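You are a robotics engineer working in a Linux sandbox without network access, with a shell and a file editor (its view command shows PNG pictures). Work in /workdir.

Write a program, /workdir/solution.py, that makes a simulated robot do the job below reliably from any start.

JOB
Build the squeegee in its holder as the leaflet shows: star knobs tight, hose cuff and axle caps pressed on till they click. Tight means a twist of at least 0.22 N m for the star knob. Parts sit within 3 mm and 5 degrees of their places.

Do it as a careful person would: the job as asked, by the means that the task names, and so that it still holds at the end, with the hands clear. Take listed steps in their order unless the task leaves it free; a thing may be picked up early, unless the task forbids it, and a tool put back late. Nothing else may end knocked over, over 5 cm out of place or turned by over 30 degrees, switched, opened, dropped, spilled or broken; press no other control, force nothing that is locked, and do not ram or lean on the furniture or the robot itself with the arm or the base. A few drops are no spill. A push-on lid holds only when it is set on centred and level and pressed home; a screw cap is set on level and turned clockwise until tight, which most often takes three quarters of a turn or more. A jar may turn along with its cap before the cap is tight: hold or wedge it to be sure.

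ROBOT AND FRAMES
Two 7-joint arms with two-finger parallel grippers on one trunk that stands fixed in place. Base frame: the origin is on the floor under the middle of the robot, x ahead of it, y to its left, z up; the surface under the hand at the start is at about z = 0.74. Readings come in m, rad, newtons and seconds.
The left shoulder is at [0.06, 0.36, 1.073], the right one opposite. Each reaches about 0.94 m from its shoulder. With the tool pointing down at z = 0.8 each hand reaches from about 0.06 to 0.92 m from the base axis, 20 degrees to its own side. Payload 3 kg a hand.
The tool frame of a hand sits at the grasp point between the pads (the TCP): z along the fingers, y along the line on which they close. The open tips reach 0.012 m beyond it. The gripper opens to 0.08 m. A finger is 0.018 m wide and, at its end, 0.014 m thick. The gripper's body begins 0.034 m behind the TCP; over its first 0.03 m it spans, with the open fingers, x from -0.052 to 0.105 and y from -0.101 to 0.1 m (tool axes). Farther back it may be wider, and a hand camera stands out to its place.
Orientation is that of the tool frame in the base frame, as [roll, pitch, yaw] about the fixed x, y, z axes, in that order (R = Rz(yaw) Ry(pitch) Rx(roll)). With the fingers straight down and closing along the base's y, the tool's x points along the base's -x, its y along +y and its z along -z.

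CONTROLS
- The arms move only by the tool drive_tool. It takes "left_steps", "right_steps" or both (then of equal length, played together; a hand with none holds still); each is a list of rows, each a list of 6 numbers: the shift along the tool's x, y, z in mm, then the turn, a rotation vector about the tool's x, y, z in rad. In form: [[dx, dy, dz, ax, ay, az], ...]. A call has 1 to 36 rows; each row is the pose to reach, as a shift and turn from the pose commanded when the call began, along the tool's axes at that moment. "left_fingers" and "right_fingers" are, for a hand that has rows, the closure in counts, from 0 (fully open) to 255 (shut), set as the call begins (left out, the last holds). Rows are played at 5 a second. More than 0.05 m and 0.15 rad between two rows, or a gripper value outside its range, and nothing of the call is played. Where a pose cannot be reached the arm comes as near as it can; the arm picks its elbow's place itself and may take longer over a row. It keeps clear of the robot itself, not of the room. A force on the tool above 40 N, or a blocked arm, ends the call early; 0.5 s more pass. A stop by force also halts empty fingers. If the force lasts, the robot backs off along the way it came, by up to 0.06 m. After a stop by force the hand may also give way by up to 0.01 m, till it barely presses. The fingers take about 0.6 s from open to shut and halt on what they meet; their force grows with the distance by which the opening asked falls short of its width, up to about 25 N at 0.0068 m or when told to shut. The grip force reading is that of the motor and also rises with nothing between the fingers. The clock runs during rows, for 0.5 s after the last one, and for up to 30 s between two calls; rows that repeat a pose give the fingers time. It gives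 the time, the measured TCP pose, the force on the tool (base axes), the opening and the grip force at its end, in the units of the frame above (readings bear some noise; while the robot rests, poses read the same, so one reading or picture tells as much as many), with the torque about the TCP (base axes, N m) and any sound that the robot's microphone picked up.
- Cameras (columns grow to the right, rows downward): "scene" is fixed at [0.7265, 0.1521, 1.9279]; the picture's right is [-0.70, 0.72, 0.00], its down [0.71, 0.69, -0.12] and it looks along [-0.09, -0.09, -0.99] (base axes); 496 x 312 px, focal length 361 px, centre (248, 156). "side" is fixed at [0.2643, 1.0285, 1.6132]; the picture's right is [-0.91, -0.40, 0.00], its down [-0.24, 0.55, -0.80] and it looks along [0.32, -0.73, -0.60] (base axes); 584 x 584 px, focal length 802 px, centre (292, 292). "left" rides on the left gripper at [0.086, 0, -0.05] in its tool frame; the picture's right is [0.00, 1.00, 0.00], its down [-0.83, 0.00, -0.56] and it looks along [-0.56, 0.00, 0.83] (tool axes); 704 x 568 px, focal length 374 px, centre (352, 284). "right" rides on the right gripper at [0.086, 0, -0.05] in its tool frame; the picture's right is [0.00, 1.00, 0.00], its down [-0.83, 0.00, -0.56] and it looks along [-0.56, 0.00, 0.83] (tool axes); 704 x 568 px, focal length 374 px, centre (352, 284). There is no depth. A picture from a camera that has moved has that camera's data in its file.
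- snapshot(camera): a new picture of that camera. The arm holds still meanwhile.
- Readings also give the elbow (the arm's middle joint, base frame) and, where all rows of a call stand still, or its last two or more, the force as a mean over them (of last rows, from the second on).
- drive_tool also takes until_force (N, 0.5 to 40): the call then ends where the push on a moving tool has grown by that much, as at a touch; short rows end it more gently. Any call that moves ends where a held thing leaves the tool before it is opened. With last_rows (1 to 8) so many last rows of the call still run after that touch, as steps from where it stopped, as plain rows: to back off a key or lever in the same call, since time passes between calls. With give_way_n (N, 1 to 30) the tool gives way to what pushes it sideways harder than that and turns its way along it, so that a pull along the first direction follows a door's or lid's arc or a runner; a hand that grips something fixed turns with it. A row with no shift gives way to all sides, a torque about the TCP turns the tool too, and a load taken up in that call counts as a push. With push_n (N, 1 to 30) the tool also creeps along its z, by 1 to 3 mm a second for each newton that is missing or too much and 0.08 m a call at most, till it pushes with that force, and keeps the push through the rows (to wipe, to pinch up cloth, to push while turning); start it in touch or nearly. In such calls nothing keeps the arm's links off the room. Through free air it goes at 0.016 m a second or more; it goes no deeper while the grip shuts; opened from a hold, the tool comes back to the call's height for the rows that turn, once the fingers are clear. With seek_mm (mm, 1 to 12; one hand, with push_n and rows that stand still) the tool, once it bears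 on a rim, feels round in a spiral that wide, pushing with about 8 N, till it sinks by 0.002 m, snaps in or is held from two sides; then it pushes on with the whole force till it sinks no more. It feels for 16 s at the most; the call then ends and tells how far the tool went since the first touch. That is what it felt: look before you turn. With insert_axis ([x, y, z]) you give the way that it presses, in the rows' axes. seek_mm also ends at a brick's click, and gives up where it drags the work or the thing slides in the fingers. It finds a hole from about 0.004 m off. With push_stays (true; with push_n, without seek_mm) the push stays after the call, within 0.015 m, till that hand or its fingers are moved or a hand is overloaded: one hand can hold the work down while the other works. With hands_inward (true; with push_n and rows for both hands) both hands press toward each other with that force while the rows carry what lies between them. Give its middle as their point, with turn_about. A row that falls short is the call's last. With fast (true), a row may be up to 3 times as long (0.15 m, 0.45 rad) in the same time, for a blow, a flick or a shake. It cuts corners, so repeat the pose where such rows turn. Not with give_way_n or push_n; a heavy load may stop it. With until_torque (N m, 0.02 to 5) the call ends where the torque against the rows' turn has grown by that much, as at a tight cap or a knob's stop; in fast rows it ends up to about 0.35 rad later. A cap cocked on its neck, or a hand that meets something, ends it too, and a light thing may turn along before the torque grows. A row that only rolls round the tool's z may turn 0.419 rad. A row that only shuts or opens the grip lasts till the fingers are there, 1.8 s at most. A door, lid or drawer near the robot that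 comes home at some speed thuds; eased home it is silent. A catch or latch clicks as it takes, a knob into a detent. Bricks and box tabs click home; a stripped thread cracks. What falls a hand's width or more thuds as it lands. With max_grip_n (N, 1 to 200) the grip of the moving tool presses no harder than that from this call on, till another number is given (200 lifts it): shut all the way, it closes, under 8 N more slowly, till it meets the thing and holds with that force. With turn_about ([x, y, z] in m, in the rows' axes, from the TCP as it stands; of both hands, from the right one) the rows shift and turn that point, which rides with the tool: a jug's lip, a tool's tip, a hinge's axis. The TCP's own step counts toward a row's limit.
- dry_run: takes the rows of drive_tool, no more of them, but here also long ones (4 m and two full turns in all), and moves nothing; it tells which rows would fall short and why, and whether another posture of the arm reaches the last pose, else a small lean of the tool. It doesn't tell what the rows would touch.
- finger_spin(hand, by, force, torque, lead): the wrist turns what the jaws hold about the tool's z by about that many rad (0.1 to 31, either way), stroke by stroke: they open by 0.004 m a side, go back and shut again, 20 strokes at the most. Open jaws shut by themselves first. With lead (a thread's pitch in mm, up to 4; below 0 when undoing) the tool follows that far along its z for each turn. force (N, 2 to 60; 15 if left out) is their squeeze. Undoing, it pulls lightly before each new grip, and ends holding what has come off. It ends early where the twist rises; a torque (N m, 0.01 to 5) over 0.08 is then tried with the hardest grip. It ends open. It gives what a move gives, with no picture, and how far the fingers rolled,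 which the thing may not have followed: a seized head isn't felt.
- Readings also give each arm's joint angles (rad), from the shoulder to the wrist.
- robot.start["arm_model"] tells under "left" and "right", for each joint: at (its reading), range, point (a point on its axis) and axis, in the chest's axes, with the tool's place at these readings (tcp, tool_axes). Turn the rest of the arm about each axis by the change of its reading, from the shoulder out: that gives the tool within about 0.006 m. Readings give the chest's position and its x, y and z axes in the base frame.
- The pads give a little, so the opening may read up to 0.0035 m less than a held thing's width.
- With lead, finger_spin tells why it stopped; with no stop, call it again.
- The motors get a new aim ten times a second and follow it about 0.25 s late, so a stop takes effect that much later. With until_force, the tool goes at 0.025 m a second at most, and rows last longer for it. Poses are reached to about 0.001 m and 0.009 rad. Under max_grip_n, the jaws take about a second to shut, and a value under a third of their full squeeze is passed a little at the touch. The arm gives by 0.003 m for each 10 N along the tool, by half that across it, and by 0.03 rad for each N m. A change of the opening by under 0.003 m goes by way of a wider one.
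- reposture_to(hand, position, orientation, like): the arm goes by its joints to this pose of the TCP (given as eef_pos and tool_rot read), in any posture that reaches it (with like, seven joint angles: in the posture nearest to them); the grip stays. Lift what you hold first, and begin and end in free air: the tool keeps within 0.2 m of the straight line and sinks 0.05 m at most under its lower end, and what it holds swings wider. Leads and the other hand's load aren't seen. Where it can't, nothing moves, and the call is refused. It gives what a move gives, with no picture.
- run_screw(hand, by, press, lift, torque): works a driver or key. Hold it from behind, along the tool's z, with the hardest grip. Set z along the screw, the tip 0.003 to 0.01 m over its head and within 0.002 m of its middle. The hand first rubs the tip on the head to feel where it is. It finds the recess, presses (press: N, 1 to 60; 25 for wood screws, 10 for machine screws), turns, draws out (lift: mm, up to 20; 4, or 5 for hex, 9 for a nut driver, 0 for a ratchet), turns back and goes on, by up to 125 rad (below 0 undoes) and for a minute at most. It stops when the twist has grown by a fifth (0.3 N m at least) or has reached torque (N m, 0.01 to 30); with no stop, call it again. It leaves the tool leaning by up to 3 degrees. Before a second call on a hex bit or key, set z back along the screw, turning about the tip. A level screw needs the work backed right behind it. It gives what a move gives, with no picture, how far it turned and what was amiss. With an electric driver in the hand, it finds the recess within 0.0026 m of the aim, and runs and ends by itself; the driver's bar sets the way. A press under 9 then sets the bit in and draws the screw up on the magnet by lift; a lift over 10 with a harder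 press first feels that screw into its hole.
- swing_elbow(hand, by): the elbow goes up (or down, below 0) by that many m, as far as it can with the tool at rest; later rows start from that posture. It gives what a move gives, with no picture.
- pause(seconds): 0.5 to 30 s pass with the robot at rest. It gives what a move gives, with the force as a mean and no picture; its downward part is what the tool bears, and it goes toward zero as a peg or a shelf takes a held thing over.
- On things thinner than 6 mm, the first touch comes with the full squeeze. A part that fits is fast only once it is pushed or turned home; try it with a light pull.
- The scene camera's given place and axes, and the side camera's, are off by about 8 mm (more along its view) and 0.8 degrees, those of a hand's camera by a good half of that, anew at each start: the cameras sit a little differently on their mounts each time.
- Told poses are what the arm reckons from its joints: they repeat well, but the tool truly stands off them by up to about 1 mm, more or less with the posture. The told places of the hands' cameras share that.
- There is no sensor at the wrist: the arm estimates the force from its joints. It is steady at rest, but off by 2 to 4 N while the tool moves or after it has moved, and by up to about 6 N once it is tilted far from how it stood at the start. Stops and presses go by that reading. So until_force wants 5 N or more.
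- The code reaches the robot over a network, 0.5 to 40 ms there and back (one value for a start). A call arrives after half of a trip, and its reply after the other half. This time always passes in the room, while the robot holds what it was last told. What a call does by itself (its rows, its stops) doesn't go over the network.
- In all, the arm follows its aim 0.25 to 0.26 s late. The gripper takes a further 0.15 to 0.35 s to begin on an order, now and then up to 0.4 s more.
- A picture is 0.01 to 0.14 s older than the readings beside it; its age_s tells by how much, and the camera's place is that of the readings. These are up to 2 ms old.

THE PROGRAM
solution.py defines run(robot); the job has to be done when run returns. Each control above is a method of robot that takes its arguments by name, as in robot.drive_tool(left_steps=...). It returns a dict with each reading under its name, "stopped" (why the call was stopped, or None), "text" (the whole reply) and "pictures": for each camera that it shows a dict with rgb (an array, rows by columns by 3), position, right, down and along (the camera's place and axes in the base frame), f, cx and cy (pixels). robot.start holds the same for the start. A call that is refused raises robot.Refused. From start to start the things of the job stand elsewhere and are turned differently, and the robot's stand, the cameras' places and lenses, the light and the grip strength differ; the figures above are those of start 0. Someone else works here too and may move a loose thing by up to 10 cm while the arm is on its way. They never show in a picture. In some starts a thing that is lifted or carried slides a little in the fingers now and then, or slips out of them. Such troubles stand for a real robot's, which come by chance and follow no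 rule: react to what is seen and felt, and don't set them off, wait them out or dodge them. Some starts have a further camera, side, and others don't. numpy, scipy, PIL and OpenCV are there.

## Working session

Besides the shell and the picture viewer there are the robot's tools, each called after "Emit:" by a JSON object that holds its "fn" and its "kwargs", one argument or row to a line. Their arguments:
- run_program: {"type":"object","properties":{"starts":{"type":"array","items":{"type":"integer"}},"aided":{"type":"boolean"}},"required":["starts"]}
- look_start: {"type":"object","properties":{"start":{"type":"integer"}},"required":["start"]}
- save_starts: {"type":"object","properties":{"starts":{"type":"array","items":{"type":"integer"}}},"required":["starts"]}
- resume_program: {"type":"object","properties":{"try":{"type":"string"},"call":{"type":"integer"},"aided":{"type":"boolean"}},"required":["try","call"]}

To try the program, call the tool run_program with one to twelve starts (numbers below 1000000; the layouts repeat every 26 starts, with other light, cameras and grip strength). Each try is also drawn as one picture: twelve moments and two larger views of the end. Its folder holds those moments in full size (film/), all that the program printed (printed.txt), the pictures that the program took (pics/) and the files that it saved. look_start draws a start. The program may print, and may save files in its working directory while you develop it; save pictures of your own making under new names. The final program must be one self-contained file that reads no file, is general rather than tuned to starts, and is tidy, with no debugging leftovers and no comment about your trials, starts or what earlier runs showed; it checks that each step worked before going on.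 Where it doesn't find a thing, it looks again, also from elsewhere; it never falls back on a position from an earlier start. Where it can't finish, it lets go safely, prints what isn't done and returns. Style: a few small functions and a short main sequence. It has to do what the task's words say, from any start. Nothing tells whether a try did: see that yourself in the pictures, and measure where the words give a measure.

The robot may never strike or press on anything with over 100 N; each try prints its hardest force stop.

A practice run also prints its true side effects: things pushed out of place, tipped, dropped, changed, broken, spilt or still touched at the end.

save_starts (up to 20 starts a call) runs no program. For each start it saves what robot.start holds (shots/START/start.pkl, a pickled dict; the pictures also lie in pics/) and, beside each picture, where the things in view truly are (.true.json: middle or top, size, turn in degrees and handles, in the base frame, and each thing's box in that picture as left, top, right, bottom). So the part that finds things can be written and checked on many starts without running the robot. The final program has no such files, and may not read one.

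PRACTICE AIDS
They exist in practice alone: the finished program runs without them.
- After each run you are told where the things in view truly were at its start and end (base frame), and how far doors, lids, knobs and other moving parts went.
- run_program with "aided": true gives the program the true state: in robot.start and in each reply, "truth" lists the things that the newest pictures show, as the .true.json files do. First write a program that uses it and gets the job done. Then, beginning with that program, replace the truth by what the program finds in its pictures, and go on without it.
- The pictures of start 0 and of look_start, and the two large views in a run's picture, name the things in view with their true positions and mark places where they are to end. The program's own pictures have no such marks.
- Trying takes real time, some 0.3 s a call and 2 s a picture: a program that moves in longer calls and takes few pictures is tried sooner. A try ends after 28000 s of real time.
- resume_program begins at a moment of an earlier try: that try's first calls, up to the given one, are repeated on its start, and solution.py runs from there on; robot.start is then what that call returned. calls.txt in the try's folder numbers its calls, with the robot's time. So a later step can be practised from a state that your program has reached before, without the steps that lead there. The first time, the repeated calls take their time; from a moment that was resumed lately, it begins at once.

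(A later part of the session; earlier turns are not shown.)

```bash
cd /workdir && cat src/10_geometry.py src/20_hand.py
```

```text
"""Builds the squeegee in its holder, step by step as the leaflet shows.

Each hand first calibrates its camera on the slots of the squeegee body. Each part is then
found by its colour, measured by fitting its outline, measured again in the fingers, set on
with a guarded move and checked. The tool leans away from the shoulder to gain reach.
Lengths are in metres and angles in radians; a pose is a 4 x 4 matrix in the base frame.
"""
import re
from contextlib import suppress
from copy import copy
from dataclasses import dataclass, field, replace
from functools import cache, partial
from itertools import product

import cv2
import numpy as np
from scipy.optimize import least_squares
from scipy.spatial.transform import Rotation

TABLE = 0.74
PLATE, PLATE_THICKNESS = 0.052, 0.016   # the top of the body over the bench
ARC = 0.6                   # radius of the body, the strips and the cover
SLOT_OFFSET, SLOT_HALF_WIDTH, SLOT_END = 0.022, 0.0032, 0.1727
STUDS, AXLES = (0.135, 0.06, -0.06, -0.135), (0.205, -0.205)
STUD_TOP, AXLE_TOP, NECK_TOP = 0.0345, 0.0315, 0.047     # over the top of the body
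LOBE = 2 * np.pi / 5        # from one lobe of a knob to the next
LEAD = 0.00125 / 2 / np.pi  # how far a knob sinks for each radian
THREAD = 12 * np.pi         # how far a knob turns at least before it meets its washer
KNOB_GRIP = 33              # N; the pads then slip at about 0.4 N m, which spares the thread
UPPER_ARM, FOREARM = 0.3266, 0.3928
OVER_PINS = TABLE + PLATE + PLATE_THICKNESS + 0.013
AWKWARD = 2.5               # the cost from which a way to grip a part is avoided
TRAVEL = 0.93               # height of the TCP between places
POSTURE = [-0.25, 0.25, 0, 2.0, -0.1, 0.7, -2.8]    # joint angles of an arm at rest


class Setback(Exception):
    """A step did not go as planned."""


# ---------------------------------------------------------------- poses

def shift(x=0.0, y=0.0, z=0.0):
    pose = np.eye(4)
    pose[:3, 3] = x, y, z
    return pose


def turn(x=0.0, y=0.0, z=0.0):
    pose = np.eye(4)
    pose[:3, :3] = Rotation.from_rotvec([x, y, z]).as_matrix()
    return pose


def twist(step):
    return shift(*step[:3]) @ turn(*step[3:])


def untwist(pose):
    return np.r_[pose[:3, 3], Rotation.from_matrix(pose[:3, :3]).as_rotvec()]


def apply(pose, points):
    return np.asarray(points) @ pose[:3, :3].T + pose[:3, 3]


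inv = np.linalg.inv
DOWN = np.diag([-1.0, 1.0, -1.0, 1.0])


def tool(position, yaw, lean=0.0, roll=0.0):
    """A tool pose. At yaw 0 the camera is on the robot's side; a lean lifts the camera."""
    return shift(*position) @ turn(z=yaw) @ turn(y=lean) @ turn(x=roll) @ DOWN


def raised(pose, by):
    return shift(z=by) @ pose


def at_height(pose, z):
    return raised(pose, z - pose[2, 3])


def heading(pose):
    return np.arctan2(pose[1, 0], pose[0, 0])


def wrapped(angle):
    return (angle + np.pi) % (2 * np.pi) - np.pi


def distance(a, b):
    return np.linalg.norm(a[:3, 3] - b[:3, 3])


def sag(y):
    """How far the arc runs ahead of its middle at y."""
    return ARC - np.sqrt(ARC ** 2 - np.square(y))


def on_arc(y, z=0.0, x=0.0):
    return shift(sag(y) + x, y, z)


def slid(pose, by):
    """The pose of an arc that has slid along itself."""
    return pose @ shift(ARC) @ turn(z=by / ARC) @ shift(-ARC)


# ---------------------------------------------------------------- parts

def ring(radius, z, count=32, lobes=0.0):
    angle = np.linspace(0, 2 * np.pi, count, endpoint=False)
    radius = radius + lobes * np.cos(5 * angle)
    return np.c_[radius * np.cos(angle), radius * np.sin(angle), np.full(count, z)]


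def turned(*profile):
    """A convex turned piece, from (radius, height) pairs in millimetres."""
    return [np.vstack([ring(r / 1000, z / 1000) for r, z in profile])]


def pillar(y, radius, foot, top):
    """A round piece that stands on the arc at y."""
    return apply(on_arc(y), np.vstack([ring(radius, foot), ring(radius, top)]))


def swept(half_length, *sections):
    """Convex pieces of an arc, from cross-sections of (half width, height) in millimetres."""
    pieces, stations = [], np.linspace(-half_length, half_length, 19)
    for section in sections:
        cuts = [[(sag(y) + side * w / 1000, y, z / 1000) for w, z in section for side in (-1, 1)]
                for y in stations]
        pieces += [np.array(a + b) for a, b in zip(cuts, cuts[1:])]
    return pieces


def slab(half_length, half_width, tip, tip_width, *heights):
    """Convex pieces of a flat arc with chamfered ends."""
    ends = [np.array([(sag(y) + side * w / 1000, end * y, z / 1000) for side in (-1, 1) for z in heights
                      for y, w in ((half_length, half_width), (tip, tip_width))]) for end in (-1, 1)]
    return swept(half_length, [(half_width, z) for z in heights]) + ends


def star():
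    """Convex pieces of the star knob: its hub and the wedges of its five-lobed head."""
    rings = [ring(r / 1000, z / 1000, 40, 0.00175) for r, z in ((14.9, 13.8), (15.7, 14.7), (15.7, 24), (13.7, 26))]
    wedges = [np.array([r[j] for r in rings for j in (i - 1, i)] + [(0, 0, 0.0138), (0, 0, 0.026)])
              for i in range(40)]
    return wedges + turned((8.2, 0), (9.2, 1), (9.2, 14))


@dataclass(eq=False)
class Kind:
    name: str
    pieces: list
    contrast: tuple         # weights of R, G and B in which the part outshines its background
    hue: tuple              # log(R/G) and log(B/G) under the bench's white balance, where it is pale
    grip_width: float
    grip_height: float = 0.002                  # of the fingertips over the part's foot
    brightness: tuple = (25, 400)
    hue_spread: float = 0.3
    fill: float = 0.6                           # least share of its outline that has this colour
    rims: list = field(default_factory=list)    # dark holes in the top, as (x, y, z, radius)
    wall: float = 0.0                           # how far off its axis a ring is taken by its wall
    squeeze: float = 200
    tilts: tuple = ()                           # at which it rests when it has fallen over
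    mouth: float = None                         # a radius at which its foot is hollow and its top is not

    def __post_init__(self):
        corners = np.vstack(self.pieces)
        radii = np.linalg.norm(corners[:, :2], axis=1)
        self.height, self.radius = corners[:, 2].max(), radii.max()
        self.grip_top = corners[radii > min(self.grip_width / 2, self.radius) - 0.0002, 2].max()
        self.widest = np.percentile(corners[radii > self.radius - 0.0002, 2], [0, 100])

    def resting(self, tilt):
        """Its pose with the top tilted toward -x, from the point of the bench under its middle."""
        pose = turn(y=-tilt) @ shift(z=-self.height / 2)
        return raised(pose, -apply(pose, np.vstack(self.pieces))[:, 2].min())


@dataclass(eq=False)
class Part:
    kind: Kind
    pose: np.ndarray
    score: float = 0.0

    @property
    def middle(self):
        return self.pose @ shift(z=self.kind.height / 2)

    @property
    def tilt(self):
        return np.arccos(np.clip(self.pose[2, 2], -1, 1))

    @property
    def fallen(self):
        return self.tilt > 0.5

    @property
    def corners(self):
        return apply(self.pose, np.vstack(self.kind.pieces))


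WARM, WHITE = (1, 0, -1), (1, 0, 0)
TUMBLES = (np.pi / 2, np.pi)
STRIP = swept(0.17, [(1.4, 0), (2.2, 1), (2.2, 40)], [(4.8, 40), (4.8, 48.2), (4, 49)])
PLAIN = Kind("plain rubber strip", STRIP, (1, -1, 0), (0.85, -0.05), 0.0096)
NOTCHED = Kind("notched rubber strip", STRIP, (0, 1, -1), (0.41, -0.87), 0.0096)
COVER = Kind("clamp cover", swept(0.168, [(27.5, 0), (27.5, 9)]), (0, 0, -1), (-0.04, 0.09), 0.055,
             brightness=(40, 125), hue_spread=0.12)
WASHER = Kind("thick washer", turned((11.5, 0), (12.15, 0.6), (12.15, 7.4), (11.5, 8)), (2, 0, -1.3), (-0.02, 0.03),
              0.024, brightness=(140, 400), hue_spread=0.11)
KNOB = Kind("star knob", star(), WARM, (0.04, -0.55), 0.034, 0.0085, brightness=(70, 400),
            tilts=(1.0, *TUMBLES), mouth=0.001)
GRID = Kind("debris grid", turned((11, 0), (11, 17.4), (10.4, 18)), WARM, (0.6, -0.41), 0.022, 0.0105, hue_spread=0.34,
            fill=0.45, tilts=TUMBLES, mouth=0.0)
SEAL = Kind("neck seal", turned((22, 0), (22.6, 0.7), (22.6, 7.3), (22, 8)), (-1, 2, -1), (-0.72, -0.32), 0.009,
            0.003, hue_spread=0.45, fill=0.45, wall=0.018, squeeze=6)
CUFF = Kind("hose cuff", turned((18.6, 0), (19.6, 1), (19.6, 49.6), (18.6, 50.6)), (-1.4, 0, 1), (-0.7, 0.55),
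            0.039, 0.028, tilts=(np.pi / 2,))
BUSH = Kind("flanged bush", turned((11.4, 0), (11.9, 0.5), (11.9, 2.5)) + turned((8, 2.5), (8, 19.6), (6.5, 21)),
            WARM, (0.13, -0.52), 0.016, 0.005, hue_spread=0.4, tilts=(1.8, np.pi))
WHEEL = Kind("bumper wheel", turned((25.5, 0), (27, 1.5), (27, 15.5), (25.5, 17)), WHITE, (-0.03, 0.04), 0.054,
             0.006, brightness=(150, 400), hue_spread=0.12, fill=0.45, rims=[(0, 0, 0.017, 0.0168)])
CAP = Kind("axle cap", turned((10.3, 0), (11, 0.7), (11, 12.4), (7, 14.5), (1, 15.2)), (1, -1, 0), (0.75, -0.02),
           0.022, 0.002, tilts=TUMBLES, mouth=0.001)
ARCS = (PLAIN, NOTCHED, COVER)
ROUND = (WASHER, KNOB, GRID, SEAL, CUFF, BUSH, WHEEL, CAP)
# What shows best of a part in the fingers and on the body, and which part marks another's post.
HUB = replace(WHEEL, pieces=turned((16.9, 18), (16.9, 18.1)), contrast=(-1, 0, 0), rims=[],
              brightness=(20, 130), hue_spread=0.25)
SHOWING = {PLAIN: replace(PLAIN, pieces=STRIP[18:]), NOTCHED: replace(NOTCHED, pieces=STRIP[18:]), WHEEL: HUB,
           GRID: replace(GRID, pieces=turned((11.3, 9), (11.3, 17.4), (10.6, 18)))}
GUIDES = {KNOB: WASHER, CUFF: SEAL, WHEEL: BUSH, CAP: WHEEL}

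PINS, PIN_RADIUS = (0.1, -0.1), 0.0035
POSTS = [(0, 0.015, NECK_TOP), *((y, 0.004, STUD_TOP) for y in STUDS), *((y, 0.004, AXLE_TOP) for y in AXLES)]
POST_PIECES = [pillar(y, radius, 0, top) for y, radius, top in POSTS]
BODY = Kind("squeegee body", slab(0.21, 30.5, 0.223, 17, -16, 0) + POST_PIECES, (1 / 3, 1 / 3, 1 / 3), (0, 0), 0.03)
HOLDER = (slab(0.186, 38.6, 0.1985, 27, -52, -46) + [pillar(y, 0.012, -0.046, -0.012) for y in PINS]
          + [pillar(y, PIN_RADIUS, -0.012, 0) for y in PINS] + [pillar(y, 0.008, -0.046, -0.04) for y in (0.17, -0.17)])


# ---------------------------------------------------------------- moving

class Hand:
    """One arm with its gripper and camera. Both hands share one dict of readings."""

    def __init__(self, robot, name, readings):
        self.robot, self.name, self.readings = robot, name, readings
        self.side = 1 if name == "left" else -1
        model = robot.start["arm_model"][name]
        self.shoulder = np.add(readings["chest position"], model["point"][0])
        self.aim = self.pose
        self.mount = np.zeros(6)        # true place of the camera, from its told place
        self.body = None                # the squeegee body as this hand sees it
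        self.gain = bench_gain(robot.start["pictures"][name])
        self.source = None              # the pose in which it took what it holds
        self.clicked = False

    def read(self, what):
        return np.array(self.readings[f"{self.name}_{what}"])

    @property
    def pose(self):
        pose = shift(*self.read("eef_pos"))
        pose[:3, :3] = Rotation.from_euler("xyz", self.read("tool_rot")).as_matrix()
        return pose

    @property
    def width(self):
        return float(self.read("gripper_width"))

    def bearing(self, position):
        return np.arctan2(position[1] - self.shoulder[1], position[0] - self.shoulder[0])

    def wrist(self, pose):
        """How far the shoulder is from the wrist along and across the tool, and the last joint's turn."""
        x, y, z = (self.shoulder - pose[:3, 3]) @ pose[:3, :3]
        middle = -self.side * 0.8
        return z + 0.207, np.hypot(x, y) - 0.088, middle + wrapped(np.arctan2(y, x) - middle)

    def angles(self, pose):
        """Position, tilt vector and yaw of a tool pose, the yaw within the wrist's travel."""
        axis = np.cross([0, 0, -1], pose[:3, 2])
        sine = np.linalg.norm(axis)
        tilt = axis * np.arctan2(sine, -pose[2, 2]) / max(sine, 1e-12)
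        near = self.bearing(pose[:3, 3]) + self.wrist(pose)[2]
        return np.r_[pose[:3, 3], tilt, near + wrapped(heading(turn(*-tilt) @ pose @ DOWN) - near)]

    def reaches(self, *poses, spare=0.006):
        """Whether the arm is long enough for the poses, and its last two joints have the travel."""
        for along, across, roll in map(self.wrist, poses):
            length = np.hypot(along, across)
            if not (0.25 < length < UPPER_ARM + FOREARM - spare and -3.55 < self.side * roll < 1.98):
                return False
            elbow = np.arccos((length ** 2 + FOREARM ** 2 - UPPER_ARM ** 2) / (2 * length * FOREARM))
            if np.arctan2(across, -along) - elbow < -0.33:
                return False
        return True

    def play(self, poses, width=None, **options):
        """Plays one row for each pose. Returns why the call ended early, or None."""
        rows = [untwist(inv(self.aim) @ pose) * [1000, 1000, 1000, 1, 1, 1] for pose in poses]
        options[self.name + "_steps"] = np.round(rows, 5).tolist()
        if width is not None:
            options[self.name + "_fingers"] = int(np.clip(round(255 * (1 - width / 0.08)), 0, 255))
        try:
            reply = self.robot.drive_tool(**options)
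        except self.robot.Refused as refusal:
            raise Setback(f"a move was refused: {refusal}") from refusal
        self.readings.update(reply)
        self.clicked |= bool(re.search(r"heard:.*(click|snap)", reply["text"]))
        short = "out of reach" if "out of reach" in reply["text"] else None
        ended = reply["stopped"] or short
        self.aim = self.pose if ended else poses[-1]
        return ended

    def path(self, goals, pace):
        poses, start = [], self.angles(self.aim)
        for goal in map(self.angles, goals):
            step = goal - start
            swing = np.linalg.norm(step[3:6]) + abs(step[6])
            count = int(max(np.linalg.norm(step[:3]) / pace, swing / 0.14)) + 1
            for q in np.linspace(start, goal, count + 1)[1:]:
                poses.append(shift(*q[:3]) @ turn(*q[3:6]) @ turn(z=q[6]) @ DOWN)
            start = goal
        return poses

    def go(self, *goals, width=None, pace=0.045, settle=2):
        """Moves through free air by way of the goals."""
        poses = self.path(goals, pace)
        poses += poses[-1:] * settle
        while poses:
            swings = [np.linalg.norm(untwist(inv(self.aim) @ pose)[3:]) for pose in poses[:36]]
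            count = next((i for i, swing in enumerate(swings) if swing > 2.8), len(swings))
            ended = self.play(poses[:count], width)
            if ended:
                raise Setback(f"the {self.name} hand was stopped: {ended}")
            poses, width = poses[count:], None
        if settle and distance(self.pose, self.aim) > 0.001:
            self.aim = self.pose

    def trim(self, goal, width=None):
        """Moves to the goal and takes up what the arm leaves of the way."""
        self.go(goal, width=width)
        miss = untwist(inv(self.pose) @ goal)
        if np.linalg.norm(miss[:3]) > 0.0004 or np.linalg.norm(miss[3:]) > 0.004:
            self.play([self.aim @ twist(miss)] * 2)

    def travel(self, goal, width=None, height=TRAVEL, pace=0.045):
        """Goes up, across and down to the goal."""
        up = at_height(self.aim, max(height, self.aim[2, 3]))
        self.go(up, at_height(goal, max(height, goal[2, 3])), goal, width=width, pace=pace)

    def feel(self, *goals, force=6, pace=0.004):
        """Moves gently by way of the goals. Returns whether it met something."""
        poses = self.path(goals, pace)[:35]
        met = self.play(poses + poses[-1:], until_force=force)
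        if met and force < 8:       # the reading jumps in free air too, so a light touch has to be felt twice
            poses = poses[np.argmin([distance(pose, self.pose) for pose in poses]) + 1:] + poses[-1:]
            met = self.play(poses, until_force=force)
        return bool(met)

    def seek(self, force=10):
        """Presses down and feels round for the way in. Returns whether it found one."""
        ended = self.play([self.aim] * 2, push_n=force, seek_mm=4, insert_axis=(-self.aim[2, :3]).tolist())
        self.aim = self.pose
        return bool(ended)

    def grip(self, width, squeeze=200):
        self.play([self.aim], width, max_grip_n=squeeze)

    def take(self, kind, squeeze=None):
        """Shuts the fingers on a part and checks that they hold it."""
        self.grip(0, squeeze or kind.squeeze)
        if not -0.005 < self.width - kind.grip_width < 0.009:
            raise Setback(f"the fingers missed the {kind.name}")
        self.source, self.clicked = self.aim, False

    def let_go(self, play=0.008):
        self.grip(self.width + play)
        self.source = None
        self.go(raised(self.aim, 0.05))

    def look(self):
        return View(self.robot.snapshot(camera=self.name)["pictures"][self.name], self)

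    @property
    def twisted(self):
        """Whether the shoulder has drifted toward a posture in which it runs out of travel."""
        return abs(self.read("joint angles")[[0, 2]]).max() > 1.25

    def park(self):
        rest = tool(np.r_[self.shoulder[:2] + [0.62, self.side * 0.15], 1.0], -self.side * 2.6, 0.2)
        with suppress(Setback):
            if distance(self.aim, rest) > 0.01:
                self.travel(rest)
        if self.twisted and self.aim[2, 3] > TRAVEL - 0.01:
            with suppress(self.robot.Refused):
                self.readings.update(self.robot.reposture_to(
                    hand=self.name, position=rest[:3, 3].tolist(), like=POSTURE,
                    orientation=Rotation.from_matrix(rest[:3, :3]).as_euler("xyz").tolist()))
                self.aim = self.pose
```

```bash
cd /workdir && cat src/30_vision.py src/40_survey.py
```

```text
# ---------------------------------------------------------------- seeing

BENCH = np.array([135.0, 163.0, 188.0], np.float32)
# Edges of a finger pad's outline: both ends (mm from the pad's face) and the normal in the picture.
PAD_EDGES = [((7.3, 1, 9.8), (7.3, 7, 9.8), (0, -1)),
             ((-8.75, 1, -6.3), (-8.75, 7, -6.3), (0, 1)),
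             ((-8.75, 0, -5.5), (-8.75, 0, 0), (-0.94, 0.33)),
             ((-8.6, 0, 8.2), (-6, 0, 11.2), (-1, 0))]


def sample(image, pixels):
    pixels = pixels.astype(np.float32)
    return cv2.remap(image, pixels[..., 0], pixels[..., 1], cv2.INTER_LINEAR,
                     borderMode=cv2.BORDER_REPLICATE)


def hues(rgb):
    light = np.log(rgb + 4)
    return light[..., [0, 2]] - light[..., 1:2]


def bench_gain(picture):
    """Gains of R, G and B that give the bench its usual colour in this camera."""
    view = View(picture)
    patch, seen = view.from_above(cv2.blur(view.rgb, (5, 5)), TABLE, (0.76, picture["position"][1]), (0.16, 0.3), 0.008)
    hue = hues(patch[seen]) @ [1, 1j]
    commonest = max(hue[::5], key=lambda value: np.sum(abs(hue - value) < 0.03))
    return BENCH / np.percentile(patch[seen][abs(hue - commonest) < 0.04], 65, axis=0)


def finger_pieces(width):
    """Convex pieces of both fingers in the tool frame."""
    tip = [(x, y, z) for x in (-0.0095, 0.0095) for y in (0, 0.0135) for z in (-0.006, 0.012)]
    shank = [(x, y, z) for x in (-0.0105, 0.0105)
             for y, z in ((0.008, -0.006), (0.0135, -0.006), (0.027, -0.022), (0.01, -0.036), (0.027, -0.036))]
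    return [(np.array(piece) + [0, width / 2, 0]) * [1, side, 1] for piece in (tip, shank) for side in (-1, 1)]


class View:
    """A picture with its camera; that of a hand is white balanced and knows what is hidden."""

    def __init__(self, picture, hand=None):
        self.rgb = picture["rgb"].astype(np.float32)
        self.told = shift(*picture["position"])
        axes = np.array([picture["right"], picture["down"], picture["along"]]).T
        self.told[:3, :3] = Rotation.from_matrix(axes).as_matrix()
        self.focal, self.centre = picture["f"], np.array([picture["cx"], picture["cy"]]) - 0.5
        self.mount = hand.mount if hand else np.zeros(6)
        self.open = np.pad(np.ones(np.subtract(self.rgb.shape[:2], 6), np.uint8), 3)
        if hand:
            self.tcp = hand.pose
            self.rgb *= hand.gain
            self.expose()
            self.hide(finger_pieces(hand.width), self.tcp, 3 if hand.mount.any() else 25)

    def expose(self):
        coarse = cv2.blur(self.rgb, (5, 5))[::5, ::5]
        bench = coarse[np.linalg.norm(hues(coarse) - hues(BENCH), axis=-1) < 0.05]
        if len(bench) > 300:
            self.rgb *= BENCH[1] / np.percentile(bench[:, 1], 65)

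    @property
    def camera(self):
        return self.told @ twist(self.mount)

    def project(self, points, camera=None):
        local = apply(inv(self.camera if camera is None else camera), points)
        return local[..., :2] / np.maximum(local[..., 2:], 0.01) * self.focal + self.centre

    def ground(self, pixel, z):
        """The point at height z that is seen at this pixel."""
        camera = self.camera
        ray = camera[:3, :3] @ np.r_[(np.asarray(pixel) - self.centre) / self.focal, 1]
        return camera[:3, 3] + ray * (z - camera[2, 3]) / min(ray[2], -1e-6)

    def shows(self, pixels):
        return sample(self.open, pixels[None])[0] > 0

    def hulls(self, pieces, pose):
        """The outline in the picture of each piece, as its corners and their pixels."""
        pixels = np.split(self.project(apply(pose, np.vstack(pieces))), np.cumsum([len(p) for p in pieces]))
        for corners, spots in zip(pieces, pixels):
            order = cv2.convexHull(spots.astype(np.float32), returnPoints=False)[:, 0]
            yield corners[order], spots[order]

    def paint(self, pieces, pose):
        mask = np.zeros_like(self.open)
        for _, spots in self.hulls(pieces, pose):
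            cv2.fillConvexPoly(mask, np.round(spots * 16).astype(np.int32), 1, shift=4)
        return mask

    def hide(self, pieces, pose, margin=4):
        self.open[cv2.dilate(self.paint(pieces, pose), np.ones((2 * margin + 1,) * 2)) > 0] = 0

    def channel(self, weights):
        return cv2.GaussianBlur(self.rgb @ np.float32(weights), (0, 0), 0.8)

    def coloured(self, kind):
        """Mask of the pixels that have the colour of this kind of part."""
        rgb = cv2.GaussianBlur(self.rgb, (0, 0), 0.8)
        light, hue, wanted = rgb.mean(axis=-1), hues(rgb) @ [1, 1j], complex(*kind.hue)
        if abs(wanted) < 0.2:
            near = abs(hue - wanted) < kind.hue_spread
        else:
            near = (abs(hue) > 0.55 * abs(wanted)) & (abs(np.angle(hue / wanted)) < kind.hue_spread)
        return (near & (light > kind.brightness[0]) & (light < kind.brightness[1])).astype(np.uint8) & self.open

    def from_above(self, image, z, middle, half, step):
        """The image laid on the plane at height z (rows along x), and where it is seen."""
        x, y = (m + np.arange(-round(h / step), round(h / step) + 1) * step for m, h in zip(middle, half))
        pixels = self.project(np.stack(np.broadcast_arrays(x[:, None], y[None], z), axis=-1))
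        return sample(image, pixels), sample(self.open, pixels) > 0


def find_edges(image, pixels, normals, reach):
    """The steepest fall of the image along each normal: its offset in pixels and its steepness."""
    offsets = np.arange(-reach - 1, reach + 1.1, 0.5)
    lines = pixels[:, None] + offsets[:, None] * normals[:, None]
    along = (normals[:, ::-1] * [1, -1])[:, None]
    profile = sum(sample(image, lines + k * along) for k in (-1, 0, 1)) / 3
    fall, offsets = profile[:, :-2] - profile[:, 2:], offsets[1:-1]
    best = np.argmax((fall * np.exp(-0.5 * (offsets / reach) ** 2))[:, 1:-1], axis=1) + 1
    before, peak, after = (fall[np.arange(len(best)), best + k] for k in (-1, 0, 1))
    nudge = (before - after) / np.minimum(before - 2 * peak + after, -1e-6) / 4
    return offsets[best] + np.clip(nudge, -0.5, 0.5), np.where(peak >= np.maximum(before, after), peak, 0)


def image_normals(view, pose, points, outward):
    """Normals in the picture of level edges with these outward directions."""
    pixels = view.project(apply(pose, points))
    along = view.project(apply(pose, points + 1e-4 * np.cross(outward, [0, 0, 1]))) - pixels
    out = view.project(apply(pose, points + 1e-4 * outward)) - pixels
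    normals = along[:, ::-1] * [1, -1] / np.linalg.norm(along, axis=1, keepdims=True)
    return normals * np.sign(np.sum(normals * out, axis=1, keepdims=True))


def outline(view, kind, pose):
    """Points on the visible outline of a part, with their outward normals in the picture."""
    corners, spots = zip(*view.hulls(kind.pieces, pose))
    start, end = np.vstack(corners), np.vstack([np.roll(c, -1, axis=0) for c in corners])
    sides = np.vstack([np.roll(s, -1, axis=0) - s for s in spots])
    lengths = np.linalg.norm(sides, axis=1) + 1e-9
    counts = np.clip(np.ceil(lengths / 5), 1, 12).astype(int)
    index = np.repeat(np.arange(len(counts)), counts)
    share = (np.arange(len(index)) - (np.cumsum(counts) - counts)[index] + 0.5) / counts[index]
    points = start[index] + share[:, None] * (end - start)[index]
    normals = (sides[:, ::-1] * [1, -1] / lengths[:, None])[index]
    pixels = view.project(apply(pose, points))
    outer = sample(view.paint(kind.pieces, pose) * 255, (pixels + 1.6 * normals)[None])[0] < 100
    points, normals = points[outer], normals[outer]
    for x, y, z, radius in kind.rims:
        rim = ring(radius, z) + [x, y, 0]
        points = np.vstack([points, rim])
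        normals = np.vstack([normals, image_normals(view, pose, rim, -ring(1, 0))])
    return points, normals


def slot_edges(view, pose):
    """Points on the edges of the body's slots and pin holes, with normals toward the dark side."""
    points, outward = [], []
    y, across = np.linspace(-0.168, 0.168, 70), np.linspace(-0.0018, 0.0018, 6)
    for slot in (-SLOT_OFFSET, SLOT_OFFSET):
        for side in (-1, 1):
            points += [np.c_[sag(y) + slot + side * SLOT_HALF_WIDTH, y, 0 * y],
                       np.c_[sag(SLOT_END) + slot + across, side * SLOT_END + 0 * across, 0 * across]]
            outward += [-side * np.c_[1 + 0 * y, -y / ARC, 0 * y], np.tile([0, -side, 0], (len(across), 1))]
    points = np.vstack(points + [apply(on_arc(y), ring(PIN_RADIUS, 0, 20)) for y in PINS])
    outward = np.vstack(outward + [-ring(1, 0, 20) for _ in PINS])
    behind = sample(view.paint(POST_PIECES, pose) * 255, view.project(apply(pose, points))[None])[0] > 0
    return points[~behind], image_normals(view, pose, points[~behind], outward[~behind])


def match_edges(view, image, kind, pose, reach):
    """Model points, their normals, the pixels where edges were found, and which count."""
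    points, normals = slot_edges(view, pose) if kind is BODY else outline(view, kind, pose)
    pixels = view.project(apply(pose, points))
    shown = view.shows(pixels)
    if shown.sum() < 12:
        raise Setback("a part is out of sight")
    points, normals, pixels = points[shown], normals[shown], pixels[shown]
    offsets, steepness = find_edges(image, pixels, normals, reach)
    return points, normals, pixels + offsets[:, None] * normals, steepness > max(4, 0.15 * np.percentile(steepness, 80))


def fit(view, kind, pose, spread, frame=None, reaches=(8, 4, 2)):
    """Fits a pose to the edges in a view; spread says how free it is along the frame's axes.

    Returns the pose and the share of the outline that lies on an edge of the picture.
    """
    image = view.channel(kind.contrast)
    frame = pose if frame is None else frame
    spread, local, step = np.array(spread), inv(frame) @ pose, np.zeros(6)
    for reach in reaches:
        points, normals, found, clear = match_edges(view, image, kind, pose, reach)

        def misses(trial):
            spots = view.project(apply(frame @ twist(trial * spread) @ local, points))
            return np.sum((spots - found) * normals, axis=1)

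        slopes = np.array([misses(step + d) - misses(step - d) for d in 1e-3 * np.eye(6)]).T / 2e-3
        for _ in range(4):
            miss = misses(step)
            weighted = slopes.T * clear / (1 + (miss / (0.25 * reach + 0.2)) ** 2)
            step = step - np.linalg.solve(weighted @ slopes + np.eye(6), weighted @ miss + step)
        pose = frame @ twist(step * spread) @ local
    return pose, np.mean(clear & (abs(misses(step)) < 1.3))


def match_arc(view, image, z, bands):
    """The pose on the plane at z where the image is high along bands of (x, half width, half length, value)."""
    step, middle, half = 0.002, np.array([0.74, 0.0]), np.array([0.34, 0.65])
    plan, seen = view.from_above(image, z, middle, half, step)
    plan[~seen] = np.median(plan[seen])
    grid = np.stack(np.meshgrid(np.arange(-70, 71), np.arange(-125, 126), [0], indexing="ij"), axis=-1)[:, :, 0] * step
    best = (-np.inf, None)
    for yaw in np.arange(-0.4, 0.41, 0.02):
        x, y, _ = apply(turn(z=-yaw), grid).transpose(2, 0, 1)
        pattern = np.zeros(x.shape, np.float32)
        for offset, half_width, half_length, value in bands:
            pattern[(abs(x - sag(y) - offset) < half_width) & (abs(y) < half_length)] = value
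        pattern[pattern < 0] *= pattern[pattern > 0].sum() / -pattern[pattern < 0].sum()
        scores = cv2.filter2D(plan, -1, pattern / pattern[pattern > 0].sum(), borderType=cv2.BORDER_REPLICATE)
        cell = np.unravel_index(np.argmax(scores), scores.shape)
        if scores[cell] > best[0]:
            best = (scores[cell], shift(*(middle - half + np.array(cell) * step), z) @ turn(z=yaw))
    return best[1]


LEVEL = (0.02, 0.02, 0.0003, 0, 0, 0.2)     # spread of a part that stands on the bench


def find_body(view, z=TABLE + PLATE, tilt=0.01):
    bands = [(0, 0.042, 0.24, -1), (0, 0.03, 0.222, 1),
             (-SLOT_OFFSET, 0.003, SLOT_END, -4), (SLOT_OFFSET, 0.003, SLOT_END, -4)]
    guess = match_arc(view, view.channel(WHITE), z, bands)
    guesses = [slid(guess, by) for by in np.arange(-0.03, 0.031, 0.005)]
    fits = [fit(view, BODY, pose, (0.02, 0.02, 0.01, tilt, tilt, 0.1), reaches=(6, 4, 3, 2)) for pose in guesses]
    return max(fits, key=lambda result: result[1])


def pad_edges(views, width):
    """Points on the outline of both finger pads (tool frame), their normals, and where they are seen."""
    image = -np.mean([view.channel((1 / 3,) * 3) for view in views], axis=0)
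    shifts = np.stack(np.meshgrid(np.arange(-45, 46), np.arange(-45, 46)), axis=-1).reshape(-1, 1, 2)
    results = []
    for side in (-1, 1):
        points = np.vstack([np.linspace(a, b, 8) for a, b, _ in PAD_EDGES]) / 1000
        points = (points + [0, width / 2, 0]) * [1, side, 1]
        normals = np.repeat([normal for _, _, normal in PAD_EDGES], 8, axis=0) * [side, 1]
        trials = views[0].project(apply(views[0].tcp, points)) + shifts
        falls = sample(image, trials - 1.5 * normals) - sample(image, trials + 1.5 * normals)
        pixels = trials[np.argmax(np.minimum(falls, 30).sum(axis=1))]
        offsets, steepness = find_edges(image, pixels, normals, 2)
        results.append((points, normals, pixels + offsets[:, None] * normals, steepness > 4))
    return [np.concatenate(pair) for pair in zip(*results)]


def calibrate(hand, views):
    """Finds the camera's true mount and the body's pose from the slots and the finger pads."""
    fits = [find_body(view) for view in views]
    sightings = [(view, match_edges(view, view.channel(BODY.contrast), BODY, pose, 2))
                 for view, (pose, support) in zip(views, fits) if support > 0.4]
    if len(sightings) < 3:
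        raise Setback("the body was not seen clearly")
    pads = pad_edges(views, hand.width)
    rough = max(fits, key=lambda result: result[1])[0]
    rough = shift(*rough[:2, 3], TABLE + PLATE) @ turn(z=heading(rough))
    spread = np.r_[[0.005] * 3, [0.008] * 3, 0.02, 0.02, 0.001, 1e-5, 1e-5, 0.05,
                   ([0.0004] * 3 + [0.001] * 3) * len(sightings)]

    def gaps(view, mount, pose, edges):
        points, normals, found, clear = edges
        spots = view.project(apply(pose, points), view.told @ twist(mount))
        return np.sum((spots - found) * normals, axis=1)[clear]

    def misses(trial):
        mount, offset, *errors = (trial * spread).reshape(-1, 6)
        slots = [0.4 * gaps(view, mount, rough @ twist(offset) @ twist(error), edges)
                 for (view, edges), error in zip(sightings, errors)]
        return np.concatenate([trial, gaps(views[0], mount, views[0].tcp, pads), *slots])

    solution = least_squares(misses, np.zeros(len(spread)), loss="soft_l1").x * spread
    hand.mount, hand.body = solution[:6], rough @ twist(solution[6:12])


def match_ends(view, kind, pose):
    """Slides a long part along its arc to where it best covers its colour."""
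    votes = 2.0 * view.coloured(kind) - view.open
    return max((slid(pose, by) for by in sorted(np.arange(-0.04, 0.041, 0.002), key=abs)),
               key=lambda trial: np.sum(votes * view.paint(kind.pieces, trial)))


def measure(view, kind, guess, spread=LEVEL, alone=True):
    """Fits a part near the guess, and scores it from 0 to 1 by its edges and by its colour, which it may have alone."""
    colour, best = view.coloured(kind), Part(kind, guess)
    frame = shift(*best.middle[:3, 3]) if kind in ROUND else guess
    for angle in (0, 0.42, -0.42) if kind is KNOB else (0,):
        try:
            pose, support = fit(view, kind, guess @ turn(z=angle), spread, frame)
        except Setback:
            continue
        shape = view.paint(kind.pieces, pose)
        near, far = (cv2.dilate(shape, np.ones((size, size))) for size in (7, 17))
        fill, spill = (np.sum(colour & area) / max(np.sum(view.open & area), 30) for area in (shape, far - near))
        score = support * min(fill / kind.fill, 1) * max(1 - 2 * spill * alone, 0)
        if score > best.score:
            best = Part(kind, pose, score)
    return best


def is_inverted(view, part):
    """Whether the end that a standing part turns up shows the hole of its foot."""
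    light, kind = view.channel((1 / 3,) * 3), part.kind
    mouth = view.project(apply(part.pose, ring(kind.mouth, kind.height * (part.tilt < 1))))
    whole = light[view.paint(kind.pieces, part.pose) > 0]
    return view.shows(mouth).all() and np.median(sample(light, mouth[None])) < 0.58 * np.percentile(whole, 80)


def is_reversed(view, cuff):
    """Whether a lying cuff has the grooves of its foot at the end that was taken for its top."""
    heights = np.arange(0.004, 0.0151, 0.001)
    lines = [[apply(cuff.pose, (0, y, z)) + [0, 0, CUFF.radius] for y in (-0.003, 0, 0.003) for z in end]
             for end in (heights, CUFF.height - heights)]
    light = sample(view.channel((1 / 3,) * 3), view.project(lines)).reshape(2, 3, -1).mean(axis=1)
    foot, top = np.median(abs(np.diff(light, 2)), axis=1)
    return top > foot


def remeasure(view, part):
    """Measures a part that rests on the bench, upright or not."""
    if 0.5 < part.tilt < 3:
        part = measure(view, part.kind, part.pose, (*LEVEL[:3], 0.08, 0.08, 0.2))
        wrong_way = part.kind is CUFF and is_reversed(view, part)
    else:
        part = measure(view, part.kind, part.pose)
        wrong_way = part.score and part.kind.mouth is not None and is_inverted(view, part) != part.fallen
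    return replace(part, score=part.score / 3) if wrong_way else part


def toppled(view, part):
    """The part in the pose of a fallen one, if that fits better. Only a whole, steep view can tell."""
    kind, found = part.kind, [part]
    ray = view.camera[:3, 3] - part.middle[:3, 3]
    if np.linalg.norm(ray[:2]) > 0.6 * ray[2] or not view.shows(view.project(apply(part.middle, ring(kind.radius, 0)))).all():
        return part
    votes = 2.0 * view.coloured(kind) - view.open
    for tilt in kind.tilts:
        rest = kind.resting(tilt)
        place = view.ground(view.project(part.middle[:3, 3]), TABLE + Part(kind, rest).middle[2, 3])
        guesses = [shift(*place[:2], TABLE) @ turn(z=yaw) @ rest for yaw in np.arange(12 if tilt < 3 else 1) * np.pi / 6]
        guesses.sort(key=lambda guess: -np.sum(votes * view.paint(kind.pieces, guess)))
        found += [remeasure(view, Part(kind, guess)) for guess in guesses[:4]]
    return max(found, key=lambda found: found.score * (found is part or found.score > 0.5))


def spot(view, kind):
    """What may be parts of this kind that stand on the bench in this view."""
    colour = view.coloured(kind).astype(np.float32)
    if kind not in ROUND:
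        width = kind.grip_width / 2
        guess = match_arc(view, colour, TABLE + 0.9 * kind.height, [(0, width + 0.01, 0.19, -1), (0, width, 0.17, 1)])
        guesses = [match_ends(view, kind, measure(view, kind, at_height(guess, TABLE)).pose)]
    else:
        step, middle, half = 0.002, np.array([0.77, 0.0]), np.array([0.26, 0.76])
        plan, _ = view.from_above(colour, TABLE + 0.7 * kind.height, middle, half, step)
        size = round(kind.radius / step / 0.9) | 1
        scores = cv2.GaussianBlur(plan, (0, 0), 0.7 * size) - cv2.GaussianBlur(plan, (0, 0), 1.6 * size)
        peaks = np.argwhere((scores > 0.07) & (scores == cv2.dilate(scores, np.ones((2 * size + 1,) * 2))))
        guesses = [shift(*(middle - half + peak * step), TABLE) for peak in peaks]
    return [remeasure(view, Part(kind, guess)) for guess in guesses]


# ---------------------------------------------------------------- finding things

class Job:
    """The two hands, the parts that lie loose on the bench and those that are built in."""

    def __init__(self, robot):
        readings = dict(robot.start)
        self.hands = [Hand(robot, name, readings) for name in ("left", "right")]
        self.loose = []
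        self.body = np.eye(4)   # the body's pose, from its place in the holder
        self.built = []         # poses from that place too
        self.leaflet = []       # convex pieces
        self.missed = None      # where the part now in work was last seen
        self.tried = []         # the poses in which it could not be gripped

    def use(self, hand):
        """Takes the other hand out of the way, and untwists this one."""
        for other in self.hands:
            if other is not hand or hand.twisted:
                other.park()
        return hand

    def beside_body(self):
        """The hand on whose side the body stands."""
        return self.use(self.hands[0 if self.hands[0].body[1, 3] > -0.02 else 1])

    def structure(self, hand):
        """The pieces and poses of the holder, the body and all that is built in."""
        return [(HOLDER, hand.body), (BODY.pieces, hand.body @ self.body),
                *((part.kind.pieces, hand.body @ part.pose) for part in self.built)]

    def look_at_bench(self, hand):
        view = hand.look()
        for pieces, pose in self.structure(hand):
            view.hide(pieces, pose)
        return view

    def notice(self, view, kinds):
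        """Brings the list of loose parts up to date with a view."""
        found = [part for kind in kinds for part in spot(view, kind)]
        found += [remeasure(view, part) for part in self.loose if part.kind in kinds]
        plain, seen = [part for part in found if part.score > 0.45], []
        found += [toppled(view, part) for part in found
                  if part.kind.tilts and part.score > 0.02 and not any(same(part, other) for other in plain)]
        for part in sorted(found, key=lambda part: -part.score):
            if part.score > 0.35 and not any(same(part, other) for other in seen):
                seen.append(part)
        for part in seen:
            rivals = [other for other in self.loose if same(part, other)]
            if all(other.score < part.score + 0.2 * (other.kind is part.kind) for other in rivals):
                self.loose = [other for other in self.loose if other not in rivals] + [part]


def same(part, other):
    if part.kind in ROUND and other.kind in ROUND:
        return distance(part.middle, other.middle) < 0.7 * (part.kind.radius + other.kind.radius)
    return part.kind is other.kind


def overlook(hand, spot, yaw, pitch, span):
    """The tool pose from which the camera looks at a spot from this far away."""
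    pose = tool((0, 0, 0), yaw, pitch)
    sight = apply(pose, [0.086, 0, -0.05]) + span * apply(pose, [-0.38, 0, 0.925])
    return within_reach(hand, shift(*(np.asarray(spot) - sight)) @ pose)


def within_reach(hand, pose):
    for _ in range(60):
        if not hand.reaches(pose):
            pose = shift(*0.01 * (hand.shoulder - pose[:3, 3]) * [1, 1, 0]) @ pose
    return pose


def learn_body(hand):
    """Looks at the body from several sides to calibrate the hand's camera."""
    side = hand.side
    hand.travel(overlook(hand, (0.8, side * 0.08, TABLE + PLATE), -side * np.pi, 0.4, 0.3), width=0.08)
    views = [hand.look()]
    body, _ = find_body(views[0])
    for y, yaw, lean, height in ((0.05, 0, -0.3, 0.12), (0.12, np.pi / 2, 0, 0.1), (0.12, np.pi, 0.45, 0.085)):
        hand.go(within_reach(hand, tool(apply(body, [-0.02, side * y, height]), -side * yaw, lean)), settle=3)
        views.append(hand.look())
    calibrate(hand, views)


def leaflet_pieces(view, body):
    """Steps that rise from the foot of the leaflet, if it is seen behind the body."""
    step, middle, half = 0.005, body[:2, 3] + [0.22, 0], np.array([0.16, 0.4])
    plan, seen = view.from_above(cv2.blur(view.rgb, (3, 3)), TABLE, middle, half, step)
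    other = np.uint8(seen & (np.linalg.norm(hues(plan) - hues(BENCH), axis=-1) > 0.13))
    patches = cv2.findContours(other, cv2.RETR_EXTERNAL, cv2.CHAIN_APPROX_SIMPLE)[0]
    feet = [middle - half + patch[:, 0, ::-1] * step for patch in patches if np.ptp(patch[:, 0, 0]) * step > 0.12]
    return [np.c_[foot + [back - step, 0], np.full(len(foot), TABLE + 0.02 + 2.7 * back)]
            for foot in feet for back in np.arange(0, 0.08, 0.008)]


def scan(job, hand, x, y, span):
    """Looks down at a place on the bench and notes the small parts there."""
    job.use(hand).travel(overlook(hand, (x, y, TABLE), -hand.side * np.pi, 0.4, span), width=0.08)
    view = job.look_at_bench(hand)
    job.notice(view, ROUND)
    return view


def survey(job):
    for hand in job.hands[::-1]:
        learn_body(job.use(hand))
        for x, y, span in ((0.02, 0.13, 0.36), (0, 0.45, 0.36), (-0.13, 0.33, 0.33)):
            job.leaflet += leaflet_pieces(scan(job, hand, *apply(hand.body, (x, hand.side * y, 0))[:2], span), hand.body)
    find_round(job, ROUND)
    find_arc(job, job.beside_body(), PLAIN)


def find_round(job, kinds):
    """The loose parts of these kinds; looks all over the bench while some are missing."""
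    def known():
        return [part for part in job.loose if part.kind in kinds]

    wanted = sum(kind in kinds for _, kind, _ in STEPS[len(job.built):])
    for x, y, side in product((-0.11, 0.07), (0.3, 0.06, 0.52), (1, -1)):
        if len(known()) < wanted:
            place = apply(job.hands[0].body, (x, side * y, 0))
            scan(job, job.hands[int(place[1] < 0)], *place[:2], 0.28)
    if not known():
        raise Setback(f"no {kinds[0].name} was found")
    return known()


def find_arc(job, hand, kind):
    """Looks for a strip or the cover, from more than one place if need be."""
    for x, y, span in ((-0.125, 0.0, 0.34), (-0.07, 0.12, 0.4), (-0.15, -0.1, 0.4)):
        place = apply(hand.body, (x, hand.side * y, -PLATE))
        hand.travel(overlook(hand, place, -hand.side * np.pi, 0.4, span), width=0.08)
        job.loose = [part for part in job.loose if part.kind in ROUND]
        job.notice(job.look_at_bench(hand), ARCS[ARCS.index(kind):] + ROUND)
        for part in job.loose:
            if part.kind is kind:
                return part
    raise Setback(f"the {kind.name} was not found")
```

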